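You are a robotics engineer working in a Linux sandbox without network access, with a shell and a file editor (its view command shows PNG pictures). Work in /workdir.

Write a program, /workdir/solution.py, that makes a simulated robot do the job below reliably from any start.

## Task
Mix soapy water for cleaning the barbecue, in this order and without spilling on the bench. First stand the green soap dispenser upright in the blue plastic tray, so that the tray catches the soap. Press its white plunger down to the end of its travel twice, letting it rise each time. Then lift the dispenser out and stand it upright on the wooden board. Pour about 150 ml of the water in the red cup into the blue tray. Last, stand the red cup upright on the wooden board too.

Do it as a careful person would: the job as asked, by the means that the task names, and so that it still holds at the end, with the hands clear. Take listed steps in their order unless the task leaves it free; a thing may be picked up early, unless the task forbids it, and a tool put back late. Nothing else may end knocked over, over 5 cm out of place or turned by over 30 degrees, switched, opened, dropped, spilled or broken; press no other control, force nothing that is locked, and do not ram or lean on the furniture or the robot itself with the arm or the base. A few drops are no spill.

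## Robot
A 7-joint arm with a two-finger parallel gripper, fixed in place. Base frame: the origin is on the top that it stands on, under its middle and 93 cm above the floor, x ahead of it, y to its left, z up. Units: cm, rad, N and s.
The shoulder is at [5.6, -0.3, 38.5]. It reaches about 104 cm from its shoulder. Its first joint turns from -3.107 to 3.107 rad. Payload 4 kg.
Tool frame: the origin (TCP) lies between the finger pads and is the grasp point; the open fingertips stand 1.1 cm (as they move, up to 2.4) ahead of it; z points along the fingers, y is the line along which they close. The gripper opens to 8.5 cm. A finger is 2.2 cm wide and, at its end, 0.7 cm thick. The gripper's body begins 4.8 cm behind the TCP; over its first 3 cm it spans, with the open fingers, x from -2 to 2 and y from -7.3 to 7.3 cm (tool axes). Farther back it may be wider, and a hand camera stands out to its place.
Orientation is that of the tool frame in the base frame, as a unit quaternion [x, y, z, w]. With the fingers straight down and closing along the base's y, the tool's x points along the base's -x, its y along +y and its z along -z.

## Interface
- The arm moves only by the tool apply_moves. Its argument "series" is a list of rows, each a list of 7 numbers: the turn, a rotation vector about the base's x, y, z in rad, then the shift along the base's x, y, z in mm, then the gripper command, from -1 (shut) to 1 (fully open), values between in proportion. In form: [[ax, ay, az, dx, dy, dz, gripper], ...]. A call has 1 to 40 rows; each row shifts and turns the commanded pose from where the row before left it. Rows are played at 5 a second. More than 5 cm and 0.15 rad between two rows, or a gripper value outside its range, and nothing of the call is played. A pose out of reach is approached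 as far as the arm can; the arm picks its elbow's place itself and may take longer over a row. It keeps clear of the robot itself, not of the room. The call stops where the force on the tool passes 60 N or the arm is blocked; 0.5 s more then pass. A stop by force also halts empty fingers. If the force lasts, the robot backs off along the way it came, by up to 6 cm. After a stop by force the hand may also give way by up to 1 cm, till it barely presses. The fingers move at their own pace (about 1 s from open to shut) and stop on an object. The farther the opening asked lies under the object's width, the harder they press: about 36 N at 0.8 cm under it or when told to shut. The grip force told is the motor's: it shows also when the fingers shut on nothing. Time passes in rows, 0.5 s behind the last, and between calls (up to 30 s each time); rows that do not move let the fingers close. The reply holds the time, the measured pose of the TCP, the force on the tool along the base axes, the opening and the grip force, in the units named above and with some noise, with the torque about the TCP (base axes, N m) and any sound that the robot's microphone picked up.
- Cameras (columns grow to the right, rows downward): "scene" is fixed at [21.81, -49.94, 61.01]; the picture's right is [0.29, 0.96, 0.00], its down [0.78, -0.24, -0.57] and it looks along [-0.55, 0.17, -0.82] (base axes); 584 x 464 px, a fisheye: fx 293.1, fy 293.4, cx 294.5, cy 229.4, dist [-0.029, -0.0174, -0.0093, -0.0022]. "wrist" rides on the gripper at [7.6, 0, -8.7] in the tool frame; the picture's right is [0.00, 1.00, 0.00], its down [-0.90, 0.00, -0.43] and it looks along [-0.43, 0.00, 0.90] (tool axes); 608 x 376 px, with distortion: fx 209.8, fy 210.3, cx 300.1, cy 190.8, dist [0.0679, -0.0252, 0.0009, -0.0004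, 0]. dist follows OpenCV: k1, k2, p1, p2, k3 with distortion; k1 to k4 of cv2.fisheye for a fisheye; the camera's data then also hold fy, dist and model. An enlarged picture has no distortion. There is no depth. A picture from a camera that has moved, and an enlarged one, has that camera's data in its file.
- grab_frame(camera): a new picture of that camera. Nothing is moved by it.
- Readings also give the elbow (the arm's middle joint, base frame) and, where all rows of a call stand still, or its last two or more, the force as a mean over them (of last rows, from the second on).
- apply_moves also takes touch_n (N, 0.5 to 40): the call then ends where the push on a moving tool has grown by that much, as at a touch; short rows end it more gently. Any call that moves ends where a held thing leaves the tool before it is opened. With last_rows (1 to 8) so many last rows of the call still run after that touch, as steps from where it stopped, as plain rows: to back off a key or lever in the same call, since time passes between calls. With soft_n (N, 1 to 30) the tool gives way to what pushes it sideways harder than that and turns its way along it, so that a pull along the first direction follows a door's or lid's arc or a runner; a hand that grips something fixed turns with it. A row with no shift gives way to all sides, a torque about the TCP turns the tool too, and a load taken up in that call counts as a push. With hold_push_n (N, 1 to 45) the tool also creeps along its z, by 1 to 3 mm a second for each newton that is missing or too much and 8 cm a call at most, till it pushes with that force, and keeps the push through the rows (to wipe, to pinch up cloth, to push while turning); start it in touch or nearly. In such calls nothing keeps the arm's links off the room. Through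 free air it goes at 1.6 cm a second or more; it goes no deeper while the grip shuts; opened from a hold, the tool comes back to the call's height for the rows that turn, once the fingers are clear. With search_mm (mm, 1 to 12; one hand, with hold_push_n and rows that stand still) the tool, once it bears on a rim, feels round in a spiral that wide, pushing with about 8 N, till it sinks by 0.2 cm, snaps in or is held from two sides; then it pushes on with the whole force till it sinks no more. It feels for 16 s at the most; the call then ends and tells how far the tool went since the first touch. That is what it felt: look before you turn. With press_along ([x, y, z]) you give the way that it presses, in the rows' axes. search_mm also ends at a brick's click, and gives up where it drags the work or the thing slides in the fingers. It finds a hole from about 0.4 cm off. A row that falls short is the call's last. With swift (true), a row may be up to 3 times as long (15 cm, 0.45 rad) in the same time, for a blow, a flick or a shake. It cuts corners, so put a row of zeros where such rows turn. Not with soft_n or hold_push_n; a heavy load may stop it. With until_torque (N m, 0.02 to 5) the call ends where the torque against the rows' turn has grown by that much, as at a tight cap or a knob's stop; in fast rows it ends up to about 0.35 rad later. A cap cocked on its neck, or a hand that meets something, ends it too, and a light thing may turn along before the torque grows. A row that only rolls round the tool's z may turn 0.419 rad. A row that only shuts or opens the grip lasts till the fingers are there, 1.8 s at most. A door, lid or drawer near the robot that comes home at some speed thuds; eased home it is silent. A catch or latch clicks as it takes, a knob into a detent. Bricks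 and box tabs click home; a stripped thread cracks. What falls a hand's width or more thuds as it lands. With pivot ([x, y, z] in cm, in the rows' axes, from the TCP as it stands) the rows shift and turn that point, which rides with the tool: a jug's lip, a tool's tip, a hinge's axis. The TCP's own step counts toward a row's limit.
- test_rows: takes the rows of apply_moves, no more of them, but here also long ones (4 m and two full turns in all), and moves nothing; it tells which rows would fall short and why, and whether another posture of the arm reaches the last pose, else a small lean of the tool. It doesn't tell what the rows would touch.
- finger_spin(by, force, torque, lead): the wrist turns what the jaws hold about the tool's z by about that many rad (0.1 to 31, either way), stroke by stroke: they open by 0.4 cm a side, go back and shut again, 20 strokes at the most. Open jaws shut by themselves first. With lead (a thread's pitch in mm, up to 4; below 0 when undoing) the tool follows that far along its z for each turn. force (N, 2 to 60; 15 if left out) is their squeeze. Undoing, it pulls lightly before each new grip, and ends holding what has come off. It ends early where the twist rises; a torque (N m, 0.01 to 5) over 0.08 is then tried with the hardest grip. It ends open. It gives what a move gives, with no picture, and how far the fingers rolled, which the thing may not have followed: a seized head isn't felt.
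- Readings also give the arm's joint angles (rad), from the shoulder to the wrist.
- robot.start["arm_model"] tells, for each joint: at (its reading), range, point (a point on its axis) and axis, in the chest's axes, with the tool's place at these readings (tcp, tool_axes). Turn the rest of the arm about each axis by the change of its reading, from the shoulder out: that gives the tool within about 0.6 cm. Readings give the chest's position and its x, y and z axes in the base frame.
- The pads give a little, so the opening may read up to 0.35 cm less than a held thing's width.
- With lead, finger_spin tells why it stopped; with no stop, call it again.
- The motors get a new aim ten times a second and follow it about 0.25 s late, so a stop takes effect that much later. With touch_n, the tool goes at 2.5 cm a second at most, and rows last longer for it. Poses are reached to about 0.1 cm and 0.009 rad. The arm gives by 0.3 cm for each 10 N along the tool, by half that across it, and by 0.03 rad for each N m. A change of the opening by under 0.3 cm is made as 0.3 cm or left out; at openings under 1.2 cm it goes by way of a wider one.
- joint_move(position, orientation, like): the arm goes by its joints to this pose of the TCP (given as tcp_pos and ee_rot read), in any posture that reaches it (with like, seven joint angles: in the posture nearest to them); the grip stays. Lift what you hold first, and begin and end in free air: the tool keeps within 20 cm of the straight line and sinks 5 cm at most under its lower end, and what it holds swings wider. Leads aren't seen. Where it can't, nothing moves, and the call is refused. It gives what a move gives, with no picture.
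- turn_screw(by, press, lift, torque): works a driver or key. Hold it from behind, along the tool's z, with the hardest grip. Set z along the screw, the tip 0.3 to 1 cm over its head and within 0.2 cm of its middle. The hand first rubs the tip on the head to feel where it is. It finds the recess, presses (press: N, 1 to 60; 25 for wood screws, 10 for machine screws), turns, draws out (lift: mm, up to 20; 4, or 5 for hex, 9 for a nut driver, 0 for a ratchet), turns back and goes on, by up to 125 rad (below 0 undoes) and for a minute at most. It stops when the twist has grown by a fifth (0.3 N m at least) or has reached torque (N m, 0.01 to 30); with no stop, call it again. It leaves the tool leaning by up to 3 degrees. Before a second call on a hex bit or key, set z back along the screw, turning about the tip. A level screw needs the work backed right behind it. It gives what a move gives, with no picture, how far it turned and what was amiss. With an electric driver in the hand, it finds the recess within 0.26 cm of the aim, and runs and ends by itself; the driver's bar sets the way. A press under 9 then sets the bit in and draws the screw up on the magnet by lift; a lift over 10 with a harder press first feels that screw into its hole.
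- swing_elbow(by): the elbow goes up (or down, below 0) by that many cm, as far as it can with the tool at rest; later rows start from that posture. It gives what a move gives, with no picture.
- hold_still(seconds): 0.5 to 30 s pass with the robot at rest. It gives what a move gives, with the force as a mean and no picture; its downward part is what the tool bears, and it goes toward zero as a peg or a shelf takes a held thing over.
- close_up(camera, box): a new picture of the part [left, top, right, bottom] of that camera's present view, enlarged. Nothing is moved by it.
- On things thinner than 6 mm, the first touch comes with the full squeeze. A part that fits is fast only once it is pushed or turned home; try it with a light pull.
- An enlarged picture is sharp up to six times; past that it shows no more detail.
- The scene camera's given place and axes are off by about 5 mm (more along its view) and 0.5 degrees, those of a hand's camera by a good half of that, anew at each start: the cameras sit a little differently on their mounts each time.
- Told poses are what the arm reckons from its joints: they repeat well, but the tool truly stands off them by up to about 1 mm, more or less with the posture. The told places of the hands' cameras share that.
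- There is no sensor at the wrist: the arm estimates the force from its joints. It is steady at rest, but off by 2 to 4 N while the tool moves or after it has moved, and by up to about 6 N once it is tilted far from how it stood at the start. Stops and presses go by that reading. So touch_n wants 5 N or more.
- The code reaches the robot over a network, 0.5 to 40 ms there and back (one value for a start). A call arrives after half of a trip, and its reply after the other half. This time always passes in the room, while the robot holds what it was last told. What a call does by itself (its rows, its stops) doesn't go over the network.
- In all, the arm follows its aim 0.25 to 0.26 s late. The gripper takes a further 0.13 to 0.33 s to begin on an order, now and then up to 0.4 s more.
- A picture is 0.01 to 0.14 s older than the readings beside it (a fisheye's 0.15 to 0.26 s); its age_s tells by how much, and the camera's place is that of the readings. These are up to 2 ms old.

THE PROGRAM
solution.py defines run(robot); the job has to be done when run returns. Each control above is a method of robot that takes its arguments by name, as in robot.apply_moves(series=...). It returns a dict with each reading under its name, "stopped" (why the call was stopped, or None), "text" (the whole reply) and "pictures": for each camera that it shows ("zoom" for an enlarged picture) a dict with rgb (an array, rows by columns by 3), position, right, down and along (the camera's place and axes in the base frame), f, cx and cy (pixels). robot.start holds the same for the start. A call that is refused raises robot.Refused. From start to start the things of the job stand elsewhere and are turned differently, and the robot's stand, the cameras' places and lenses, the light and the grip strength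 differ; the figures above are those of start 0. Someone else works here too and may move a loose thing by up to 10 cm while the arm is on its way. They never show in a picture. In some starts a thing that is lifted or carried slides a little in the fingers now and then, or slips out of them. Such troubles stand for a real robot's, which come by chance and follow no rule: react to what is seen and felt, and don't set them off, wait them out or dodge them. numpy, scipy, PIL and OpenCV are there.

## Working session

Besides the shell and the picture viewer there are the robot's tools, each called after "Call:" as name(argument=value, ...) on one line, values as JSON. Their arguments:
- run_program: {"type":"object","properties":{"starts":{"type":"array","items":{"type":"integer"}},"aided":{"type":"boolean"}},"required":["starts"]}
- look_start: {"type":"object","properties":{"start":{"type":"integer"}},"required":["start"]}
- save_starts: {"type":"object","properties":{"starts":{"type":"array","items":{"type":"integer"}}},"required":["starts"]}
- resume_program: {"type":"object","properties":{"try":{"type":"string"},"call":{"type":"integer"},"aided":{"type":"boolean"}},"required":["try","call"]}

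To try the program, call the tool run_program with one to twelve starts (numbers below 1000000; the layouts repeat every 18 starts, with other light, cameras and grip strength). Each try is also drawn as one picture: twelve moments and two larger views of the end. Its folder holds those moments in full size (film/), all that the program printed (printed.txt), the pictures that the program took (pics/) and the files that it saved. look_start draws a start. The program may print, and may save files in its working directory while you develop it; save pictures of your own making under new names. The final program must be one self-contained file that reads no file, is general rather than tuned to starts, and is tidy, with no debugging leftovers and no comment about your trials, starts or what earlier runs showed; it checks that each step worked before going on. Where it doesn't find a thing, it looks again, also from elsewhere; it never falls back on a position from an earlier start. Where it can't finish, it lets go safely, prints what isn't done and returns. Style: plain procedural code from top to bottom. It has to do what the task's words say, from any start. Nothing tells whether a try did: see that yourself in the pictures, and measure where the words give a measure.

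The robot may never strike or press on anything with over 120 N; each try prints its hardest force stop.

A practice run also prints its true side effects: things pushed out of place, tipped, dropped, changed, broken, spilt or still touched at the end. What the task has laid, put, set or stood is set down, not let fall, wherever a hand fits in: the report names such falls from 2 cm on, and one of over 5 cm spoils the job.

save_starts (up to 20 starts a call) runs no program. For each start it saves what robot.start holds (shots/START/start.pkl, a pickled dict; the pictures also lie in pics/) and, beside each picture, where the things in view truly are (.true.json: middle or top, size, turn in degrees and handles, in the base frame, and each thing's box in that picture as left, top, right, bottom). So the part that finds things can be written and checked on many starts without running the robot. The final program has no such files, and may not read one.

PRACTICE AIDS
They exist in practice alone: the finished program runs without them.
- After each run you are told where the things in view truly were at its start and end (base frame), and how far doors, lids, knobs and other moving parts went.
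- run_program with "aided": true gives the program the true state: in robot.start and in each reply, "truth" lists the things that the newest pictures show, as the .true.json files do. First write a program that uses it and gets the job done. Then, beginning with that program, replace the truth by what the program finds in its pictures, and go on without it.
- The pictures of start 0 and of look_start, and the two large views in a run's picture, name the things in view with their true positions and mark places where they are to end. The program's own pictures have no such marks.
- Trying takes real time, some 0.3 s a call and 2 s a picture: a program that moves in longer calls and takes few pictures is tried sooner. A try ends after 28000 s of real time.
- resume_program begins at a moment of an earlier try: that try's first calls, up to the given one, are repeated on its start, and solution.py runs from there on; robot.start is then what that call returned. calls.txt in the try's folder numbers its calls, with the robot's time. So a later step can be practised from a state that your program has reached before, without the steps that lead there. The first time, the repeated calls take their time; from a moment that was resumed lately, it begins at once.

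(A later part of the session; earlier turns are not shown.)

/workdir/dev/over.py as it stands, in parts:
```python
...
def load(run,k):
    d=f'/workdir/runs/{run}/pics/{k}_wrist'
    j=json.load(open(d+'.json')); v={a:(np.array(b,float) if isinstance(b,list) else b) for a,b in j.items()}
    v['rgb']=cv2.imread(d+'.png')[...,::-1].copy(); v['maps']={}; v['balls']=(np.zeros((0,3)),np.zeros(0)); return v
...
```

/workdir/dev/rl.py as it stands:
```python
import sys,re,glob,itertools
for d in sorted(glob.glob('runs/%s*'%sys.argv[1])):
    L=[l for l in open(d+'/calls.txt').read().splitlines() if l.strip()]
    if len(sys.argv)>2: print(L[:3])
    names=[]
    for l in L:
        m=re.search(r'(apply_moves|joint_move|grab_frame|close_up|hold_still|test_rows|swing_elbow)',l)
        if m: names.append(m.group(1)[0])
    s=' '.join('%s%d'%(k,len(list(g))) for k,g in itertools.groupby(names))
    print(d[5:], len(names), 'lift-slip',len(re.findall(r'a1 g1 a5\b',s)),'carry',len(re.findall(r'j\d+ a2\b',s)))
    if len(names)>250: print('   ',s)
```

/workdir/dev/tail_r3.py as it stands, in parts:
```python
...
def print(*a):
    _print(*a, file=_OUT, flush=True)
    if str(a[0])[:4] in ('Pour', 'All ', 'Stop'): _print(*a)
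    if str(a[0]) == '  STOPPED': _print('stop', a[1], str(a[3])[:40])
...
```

View /workdir/dev/s1073.png

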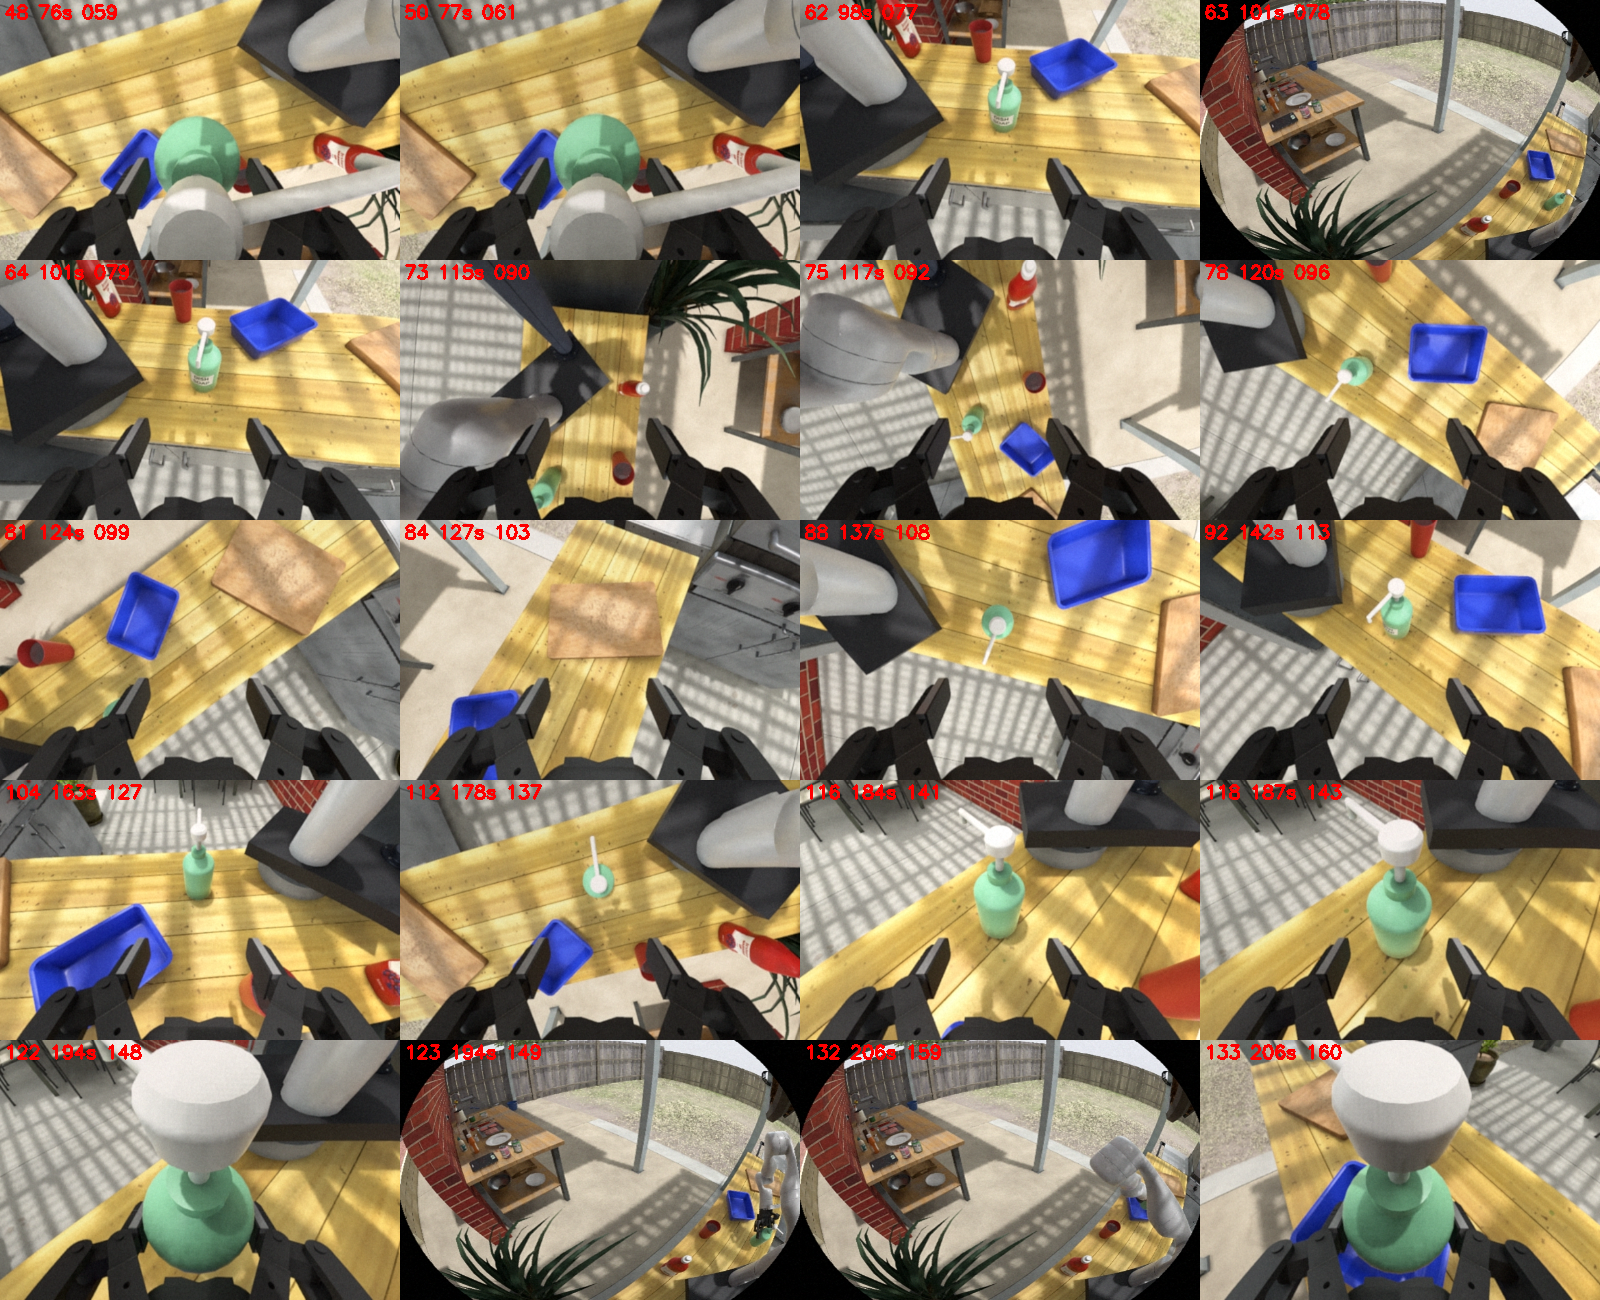

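Call:
run_program(starts=[1080,1081,1082,1083,1084,1085,1086,1087,1088,1089,1090,1091])

```text
start 1080: the program ran to its end; ended at 331 s after 211 calls; force stops 0; side effects: none; picture: runs/047_start1080/film.png
truly, at the start (base frame, cm): dish soap dispenser middle [5.4, 32.6, 6.6], turned -31.0 degrees; blue plastic tray middle [25.7, -12.6, 2.8], turned -171.0 degrees; dish soap pump middle [4.8, 31.5, 16.5], slid to -0.0 (shut 0.0, open 1.3); wooden board middle [18.2, -54.5, 1.1], turned -151.0 degrees; plastic cup middle [16.7, 28.0, 5.0], turned 10.0 degrees; washing-up liquid middle [25.0, 49.2, 11.3], turned 0.0 degrees
truly, at the end (base frame, cm): dish soap dispenser middle [27.6, -49.3, 8.8], turned -161.0 degrees; blue plastic tray middle [25.7, -12.6, 2.8], turned -171.0 degrees; dish soap pump middle [27.2, -48.1, 18.7], slid to -0.0 (shut 0.0, open 1.3); wooden board middle [18.2, -54.5, 1.1], turned -151.0 degrees; plastic cup middle [11.0, -52.6, 7.2], turned -119.0 degrees
truly, parts that move: dish soap pump slides from 0 (shut) to 13 (open) mm: -0 at the start, -0 to 13 on the way, -0 at the end; left grill knob turns from 0 (shut) to 180 (open) degrees: 0 at the start, 0 to 0 on the way, 0 at the end
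Poured about 156 of 198 ml.
All steps are done.

start 1081: the program ran to its end; ended at 307 s after 198 calls; force stops 0; side effects: none; picture: runs/047_start1081/film.png
truly, at the start (base frame, cm): dish soap dispenser middle [21.1, 31.6, 6.6], turned 127.0 degrees; blue plastic tray middle [25.2, 53.4, 2.8], turned -124.0 degrees; dish soap pump middle [22.1, 32.4, 16.5], slid to -0.0 (shut 0.0, open 1.3); wooden board middle [64.8, 69.2, 1.1], turned 18.0 degrees; plastic cup middle [5.1, 36.8, 5.0], turned 118.0 degrees
truly, at the end (base frame, cm): dish soap dispenser middle [54.1, 66.0, 8.8], turned -179.0 degrees; blue plastic tray middle [25.2, 53.4, 2.8], turned -124.0 degrees; dish soap pump middle [54.1, 67.3, 18.7], slid to -0.0 (shut 0.0, open 1.3); wooden board middle [64.8, 69.2, 1.1], turned 18.0 degrees; plastic cup middle [66.4, 63.9, 7.2], turned 17.0 degrees
truly, parts that move: dish soap pump slides from 0 (shut) to 13 (open) mm: -0 at the start, -0 to 13 on the way, -0 at the end; top bench drawer slides from 0 (shut) to 330 (open) mm: 0 at the start, 0 to 0 on the way, 0 at the end
Poured about 146 of 202 ml.
All steps are done.

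start 1082: the program ran to its end; ended at 297 s after 198 calls; force stops 0; side effects: none; picture: runs/047_start1082/film.png
truly, at the start (base frame, cm): dish soap dispenser middle [28.8, -34.6, 6.6], turned -128.0 degrees; blue plastic tray middle [49.1, -39.0, 2.8], turned 62.0 degrees; dish soap pump middle [27.8, -33.8, 16.5], slid to -0.0 (shut 0.0, open 1.3); wooden board middle [72.8, -65.3, 1.1], turned -51.0 degrees; plastic cup middle [27.2, -13.0, 5.0], turned 14.0 degrees; washing-up liquid middle [24.6, 10.7, 11.3], turned 45.0 degrees
truly, at the end (base frame, cm): dish soap dispenser middle [61.7, -60.5, 8.8], turned 8.0 degrees; blue plastic tray middle [49.2, -39.0, 2.8], turned 62.0 degrees; dish soap pump middle [61.8, -61.7, 18.7], slid to -0.0 (shut 0.0, open 1.3); wooden board middle [72.8, -65.3, 1.1], turned -51.0 degrees; plastic cup middle [70.4, -53.1, 7.2], turned -146.0 degrees
truly, parts that move: dish soap pump slides from 0 (shut) to 13 (open) mm: -0 at the start, -0 to 13 on the way, -0 at the end; top bench drawer slides from 0 (shut) to 330 (open) mm: 0 at the start, 0 to 0 on the way, 0 at the end
Poured about 150 of 200 ml.
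All steps are done.

start 1083: the program ran to its end; ended at 294 s after 195 calls; force stops 0; side effects: none; picture: runs/047_start1083/film.png
truly, at the start (base frame, cm): dish soap dispenser middle [32.7, 12.1, 6.6], turned 105.0 degrees; blue plastic tray middle [58.2, 8.8, 2.8], turned -153.0 degrees; dish soap pump middle [33.9, 12.4, 16.5], slid to -0.0 (shut 0.0, open 1.3); wooden board middle [102.3, 8.3, 1.1], turned -78.0 degrees; plastic cup middle [15.0, 31.7, 5.0], turned -56.0 degrees
truly, at the end (base frame, cm): dish soap dispenser middle [95.4, 18.5, 8.8], turned 162.0 degrees; blue plastic tray middle [58.2, 8.8, 2.8], turned -153.0 degrees; dish soap pump middle [95.8, 19.7, 18.7], slid to -0.0 (shut 0.0, open 1.3); wooden board middle [102.3, 8.3, 1.1], turned -78.0 degrees; plastic cup middle [97.3, 2.0, 7.2], turned 137.0 degrees
truly, parts that move: dish soap pump slides from 0 (shut) to 13 (open) mm: -0 at the start, -0 to 13 on the way, -0 at the end; top bench drawer slides from 0 (shut) to 330 (open) mm: 0 at the start, 0 to 0 on the way, 0 at the end
Poured about 156 of 197 ml.
All steps are done.

start 1084: the program ran to its end; ended at 273 s after 174 calls; force stops 0; side effects: none; picture: runs/047_start1084/film.png
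truly, at the start (base frame, cm): dish soap dispenser middle [24.2, 18.8, 6.6], turned -44.0 degrees; blue plastic tray middle [28.1, 53.3, 2.8], turned -38.0 degrees; dish soap pump middle [23.3, 17.9, 16.5], slid to -0.0 (shut 0.0, open 1.3); wooden board middle [57.6, 72.7, 1.1], turned -88.0 degrees; plastic cup middle [20.0, 40.0, 5.0], turned -8.0 degrees
truly, at the end (base frame, cm): dish soap dispenser middle [58.8, 61.1, 8.8], turned 53.0 degrees; blue plastic tray middle [28.1, 53.4, 2.8], turned -38.0 degrees; dish soap pump middle [59.8, 60.4, 18.7], slid to -0.0 (shut 0.0, open 1.3); wooden board middle [57.6, 72.7, 1.1], turned -88.0 degrees; plastic cup middle [51.6, 77.7, 7.2], turned -128.0 degrees
truly, parts that move: dish soap pump slides from 0 (shut) to 13 (open) mm: -0 at the start, -0 to 13 on the way, -0 at the end
Poured about 151 of 202 ml.
All steps are done.

start 1085: the program ran to its end; ended at 270 s after 181 calls; force stops 0; side effects: none; picture: runs/047_start1085/film.png
truly, at the start (base frame, cm): dish soap dispenser middle [46.4, 30.5, 6.6], turned -164.0 degrees; blue plastic tray middle [25.5, 46.9, 2.8], turned 128.0 degrees; dish soap pump middle [46.0, 31.7, 16.5], slid to -0.0 (shut 0.0, open 1.3); wooden board middle [54.4, 69.1, 1.1], turned 94.0 degrees; plastic cup middle [4.9, 45.9, 5.0], turned 33.0 degrees
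truly, at the end (base frame, cm): dish soap dispenser middle [55.2, 59.1, 8.8], turned 141.0 degrees; blue plastic tray middle [25.5, 46.9, 2.8], turned 128.0 degrees; dish soap pump middle [55.9, 60.0, 18.7], slid to -0.0 (shut 0.0, open 1.3); wooden board middle [54.4, 69.1, 1.1], turned 94.0 degrees; plastic cup middle [48.3, 80.2, 7.2], turned -78.0 degrees
truly, parts that move: dish soap pump slides from 0 (shut) to 13 (open) mm: -0 at the start, -0 to 13 on the way, -0 at the end
Poured about 156 of 204 ml.
All steps are done.

start 1086: the program ran to its end; ended at 312 s after 197 calls; force stops 0; side effects: none; picture: runs/047_start1086/film.png
truly, at the start (base frame, cm): dish soap dispenser middle [5.7, -24.3, 6.6], turned -68.0 degrees; blue plastic tray middle [8.9, -42.6, 2.8], turned 11.0 degrees; dish soap pump middle [4.6, -24.8, 16.5], slid to -0.0 (shut 0.0, open 1.3); wooden board middle [11.0, -84.4, 1.1], turned -150.0 degrees; plastic cup middle [33.7, 1.1, 5.0], turned -74.0 degrees
truly, at the end (base frame, cm): dish soap dispenser middle [20.3, -79.0, 8.8], turned -14.0 degrees; blue plastic tray middle [8.9, -42.6, 2.8], turned 11.0 degrees; dish soap pump middle [19.9, -80.2, 18.7], slid to -0.0 (shut 0.0, open 1.3); wooden board middle [11.0, -84.4, 1.1], turned -150.0 degrees; plastic cup middle [1.6, -90.0, 7.2], turned 116.0 degrees
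truly, parts that move: dish soap pump slides from 0 (shut) to 13 (open) mm: -0 at the start, -0 to 13 on the way, -0 at the end; top bench drawer slides from 0 (shut) to 330 (open) mm: 0 at the start, 0 to 0 on the way, 0 at the end; left grill knob turns from 0 (shut) to 180 (open) degrees: 0 at the start, 0 to 0 on the way, 0 at the end
Poured about 156 of 202 ml.
All steps are done.

start 1087: the program ran to its end; ended at 330 s after 207 calls; force stops 0; side effects: none; picture: runs/047_start1087/film.png
truly, at the start (base frame, cm): dish soap dispenser middle [1.9, 49.2, 6.6], turned 119.0 degrees; blue plastic tray middle [28.1, 13.7, 2.8], turned 132.0 degrees; dish soap pump middle [3.0, 49.8, 16.5], slid to -0.0 (shut 0.0, open 1.3); wooden board middle [17.3, -35.9, 1.1], turned 167.0 degrees; plastic cup middle [21.1, 44.0, 5.0], turned -91.0 degrees; washing-up liquid middle [28.5, 65.0, 11.3], turned 0.0 degrees
truly, at the end (base frame, cm): dish soap dispenser middle [6.5, -33.6, 8.8], turned -44.0 degrees; blue plastic tray middle [28.1, 13.7, 2.8], turned 132.0 degrees; dish soap pump middle [5.6, -34.5, 18.7], slid to -0.0 (shut 0.0, open 1.3); wooden board middle [17.3, -35.9, 1.1], turned 167.0 degrees; plastic cup middle [22.8, -37.3, 7.2], turned 119.0 degrees
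truly, parts that move: dish soap pump slides from 0 (shut) to 13 (open) mm: -0 at the start, -0 to 13 on the way, -0 at the end
Poured about 154 of 202 ml.
All steps are done.

start 1088: the program ran to its end; ended at 354 s after 229 calls; force stops 0; side effects: none; picture: runs/047_start1088/film.png
truly, at the start (base frame, cm): dish soap dispenser middle [26.9, 21.1, 6.6], turned 90.0 degrees; blue plastic tray middle [45.9, 25.1, 2.8], turned 134.0 degrees; dish soap pump middle [28.1, 21.1, 16.5], slid to -0.0 (shut 0.0, open 1.3); wooden board middle [84.1, 22.6, 1.1], turned 34.0 degrees; plastic cup middle [23.9, 32.3, 5.0], turned -36.0 degrees
truly, at the end (base frame, cm): dish soap dispenser middle [78.1, 11.8, 8.8], turned 68.0 degrees; blue plastic tray middle [45.9, 25.1, 2.8], turned 134.0 degrees; dish soap pump middle [79.2, 11.3, 18.7], slid to -0.0 (shut 0.0, open 1.3); wooden board middle [84.1, 22.6, 1.1], turned 34.0 degrees; plastic cup middle [80.9, 27.1, 7.2], turned 164.0 degrees
truly, parts that move: dish soap pump slides from 0 (shut) to 13 (open) mm: -0 at the start, -0 to 13 on the way, -0 at the end
Poured about 153 of 202 ml.
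All steps are done.

start 1089: the program ran to its end; ended at 331 s after 210 calls; force stops 0; side effects: none; picture: runs/047_start1089/film.png
truly, at the start (base frame, cm): dish soap dispenser middle [0.6, 33.3, 6.6], turned 52.0 degrees; blue plastic tray middle [28.0, 19.1, 2.8], turned -100.0 degrees; dish soap pump middle [1.6, 32.5, 16.5], slid to -0.0 (shut 0.0, open 1.3); wooden board middle [21.2, -37.8, 1.1], turned 70.0 degrees; plastic cup middle [14.9, 49.5, 5.0], turned 111.0 degrees
truly, at the end (base frame, cm): dish soap dispenser middle [25.2, -27.7, 8.8], turned -71.0 degrees; blue plastic tray middle [28.0, 19.1, 2.8], turned -100.0 degrees; dish soap pump middle [24.0, -28.1, 18.7], slid to -0.0 (shut 0.0, open 1.3); wooden board middle [21.2, -37.8, 1.1], turned 70.0 degrees; plastic cup middle [17.5, -48.3, 7.2], turned -168.0 degrees
truly, parts that move: dish soap pump slides from 0 (shut) to 13 (open) mm: -0 at the start, -0 to 13 on the way, -0 at the end
Poured about 156 of 200 ml.
All steps are done.

start 1090: the program ran to its end; ended at 284 s after 188 calls; force stops 0; side effects: none; picture: runs/047_start1090/film.png
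truly, at the start (base frame, cm): dish soap dispenser middle [47.9, 0.1, 6.6], turned 166.0 degrees; blue plastic tray middle [49.1, 24.6, 2.8], turned 89.0 degrees; dish soap pump middle [48.2, 1.3, 16.5], slid to -0.0 (shut 0.0, open 1.3); wooden board middle [82.8, 11.6, 1.1], turned 140.0 degrees; plastic cup middle [32.8, 29.9, 5.0], turned -69.0 degrees
truly, at the end (base frame, cm): dish soap dispenser middle [91.4, 5.6, 8.8], turned 82.0 degrees; blue plastic tray middle [49.1, 24.6, 2.8], turned 89.0 degrees; dish soap pump middle [92.6, 5.4, 18.7], slid to -0.0 (shut 0.0, open 1.3); wooden board middle [82.8, 11.6, 1.1], turned 140.0 degrees; plastic cup middle [78.7, 15.0, 7.2], turned 149.0 degrees
truly, parts that move: dish soap pump slides from 0 (shut) to 13 (open) mm: -0 at the start, -0 to 13 on the way, -0 at the end; top bench drawer slides from 0 (shut) to 330 (open) mm: 0 at the start, 0 to 0 on the way, 0 at the end
Poured about 158 of 198 ml.
All steps are done.

start 1091: the program ran to its end; ended at 299 s after 203 calls; force stops 0; side effects: none; picture: runs/047_start1091/film.png
truly, at the start (base frame, cm): dish soap dispenser middle [23.1, -19.7, 6.6], turned 83.0 degrees; blue plastic tray middle [52.3, -19.0, 2.8], turned 167.0 degrees; dish soap pump middle [24.3, -19.9, 16.5], slid to -0.0 (shut 0.0, open 1.3); wooden board middle [73.5, -58.2, 1.1], turned -108.0 degrees; plastic cup middle [37.2, 6.4, 5.0], turned 88.0 degrees
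truly, at the end (base frame, cm): dish soap dispenser middle [77.2, -48.3, 8.8], turned 8.0 degrees; blue plastic tray middle [52.4, -19.0, 2.8], turned 167.0 degrees; dish soap pump middle [77.3, -49.6, 18.7], slid to -0.0 (shut 0.0, open 1.3); wooden board middle [73.5, -58.2, 1.1], turned -108.0 degrees; plastic cup middle [66.6, -61.6, 7.2], turned -42.0 degrees
truly, parts that move: dish soap pump slides from 0 (shut) to 13 (open) mm: -0 at the start, -0 to 13 on the way, -0 at the end
Poured about 155 of 200 ml.
All steps are done.
```

```bash
cd /workdir && python dev/rl.py 047; sed -n 28,64p runs/046_start1073/calls.txt | tr '\n' ';'; echo; ls runs/046_start1073/pics | grep png | sed -n 1,22p | tr '\n' ' '; python - <<'EOF'
import json,glob
for f in sorted(glob.glob('/workdir/runs/046_start1073/pics/*.json'))[6:18]:
    j=json.load(open(f)); print(f[-16:], {k:j[k] for k in j if k in('position','along','age_s')})
EOF
ls runs/046_start1073 runs/046_start1073/film
```

```text
047_start1080 206 lift-slip 0 carry 0
047_start1081 198 lift-slip 0 carry 0
047_start1082 198 lift-slip 0 carry 0
047_start1083 195 lift-slip 0 carry 0
047_start1084 174 lift-slip 0 carry 0
047_start1085 181 lift-slip 0 carry 0
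047_start1086 196 lift-slip 0 carry 0
047_start1087 206 lift-slip 0 carry 0
047_start1088 229 lift-slip 0 carry 0
047_start1089 210 lift-slip 0 carry 0
047_start1090 188 lift-slip 0 carry 0
047_start1091 203 lift-slip 0 carry 0
28 45.4 s joint_move;29 47.2 s joint_move;30 47.2 s grab_frame;31 49.9 s apply_moves;32 49.9 s grab_frame;33 53.5 s apply_moves;34 55.4 s apply_moves;35 57.1 s apply_moves;36 57.1 s grab_frame;37 57.2 s grab_frame;38 59.8 s joint_move;39 62.0 s apply_moves;40 63.7 s apply_moves;41 65.6 s joint_move;42 67.5 s joint_move;43 69.3 s joint_move;44 71.2 s joint_move;45 73.1 s joint_move;46 74.9 s joint_move;47 76.1 s joint_move;48 76.1 s grab_frame;49 76.9 s joint_move;50 76.9 s grab_frame;51 79.0 s joint_move;52 80.9 s joint_move;53 82.8 s joint_move;54 84.8 s joint_move;55 86.8 s joint_move;56 88.7 s joint_move;57 90.7 s joint_move;58 92.6 s joint_move;59 94.5 s joint_move;60 96.4 s joint_move;61 98.0 s joint_move;62 98.0 s grab_frame;63 100.7 s grab_frame;64 100.7 s grab_frame;
000_scene.png 000_wrist.png 005_wrist.png 008_wrist.png 010_wrist.png 014_wrist.png 020_wrist.png 026_wrist.png 037_wrist.png 039_wrist.png 044_wrist.png 045_scene.png 059_wrist.png 061_wrist.png 077_wrist.png 078_scene.png 079_wrist.png 090_wrist.png 092_wrist.png 096_wrist.png 099_wrist.png 103_wrist.png s/020_wrist.json {'position': [-1.78, 25.04, 48.85], 'along': [0.2505, -0.0965, -0.9633], 'age_s': 0.126}
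s/026_wrist.json {'position': [25.56, -20.23, 51.4], 'along': [-0.2583, 0.0492, -0.9648], 'age_s': 0.109}
s/037_wrist.json {'position': [14.72, -30.36, 25.19], 'along': [0.3367, 0.3986, -0.8531], 'age_s': 0.139}
s/039_wrist.json {'position': [17.1, -27.01, 22.65], 'along': [0.3361, 0.3995, -0.8529], 'age_s': 0.123}
s/044_wrist.json {'position': [21.0, -22.61, 24.23], 'along': [0.3331, 0.4038, -0.8521], 'age_s': 0.111}
s/045_scene.json {'position': [5.45, 50.02, 76.88], 'along': [0.73, 0.0465, -0.6819], 'age_s': 0.195}
s/059_wrist.json {'position': [24.7, -15.68, 42.62], 'along': [0.2337, 0.1316, -0.9634], 'age_s': 0.12}
s/061_wrist.json {'position': [24.67, -15.7, 42.54], 'along': [0.2319, 0.1335, -0.9636], 'age_s': 0.138}
s/077_wrist.json {'position': [9.97, -34.41, 32.88], 'along': [0.3162, 0.3748, -0.8715], 'age_s': 0.14}
s/078_scene.json {'position': [5.45, 50.02, 76.88], 'along': [0.73, 0.0465, -0.6819], 'age_s': 0.195}
s/079_wrist.json {'position': [9.99, -34.42, 32.84], 'along': [0.315, 0.3756, -0.8716], 'age_s': 0.121}
s/090_wrist.json {'position': [11.73, 16.59, 55.89], 'along': [0.0086, -0.0104, -0.9999], 'age_s': 0.11}
runs/046_start1073:
calls.txt
film
film.png
pics
printed.txt
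solution.py

runs/046_start1073/film:
00_0s.png
01_28s.png
02_64s.png
03_87s.png
04_107s.png
05_134s.png
06_191s.png
07_217s.png
08_272s.png
09_334s.png
10_407s.png
11_452s.png
```

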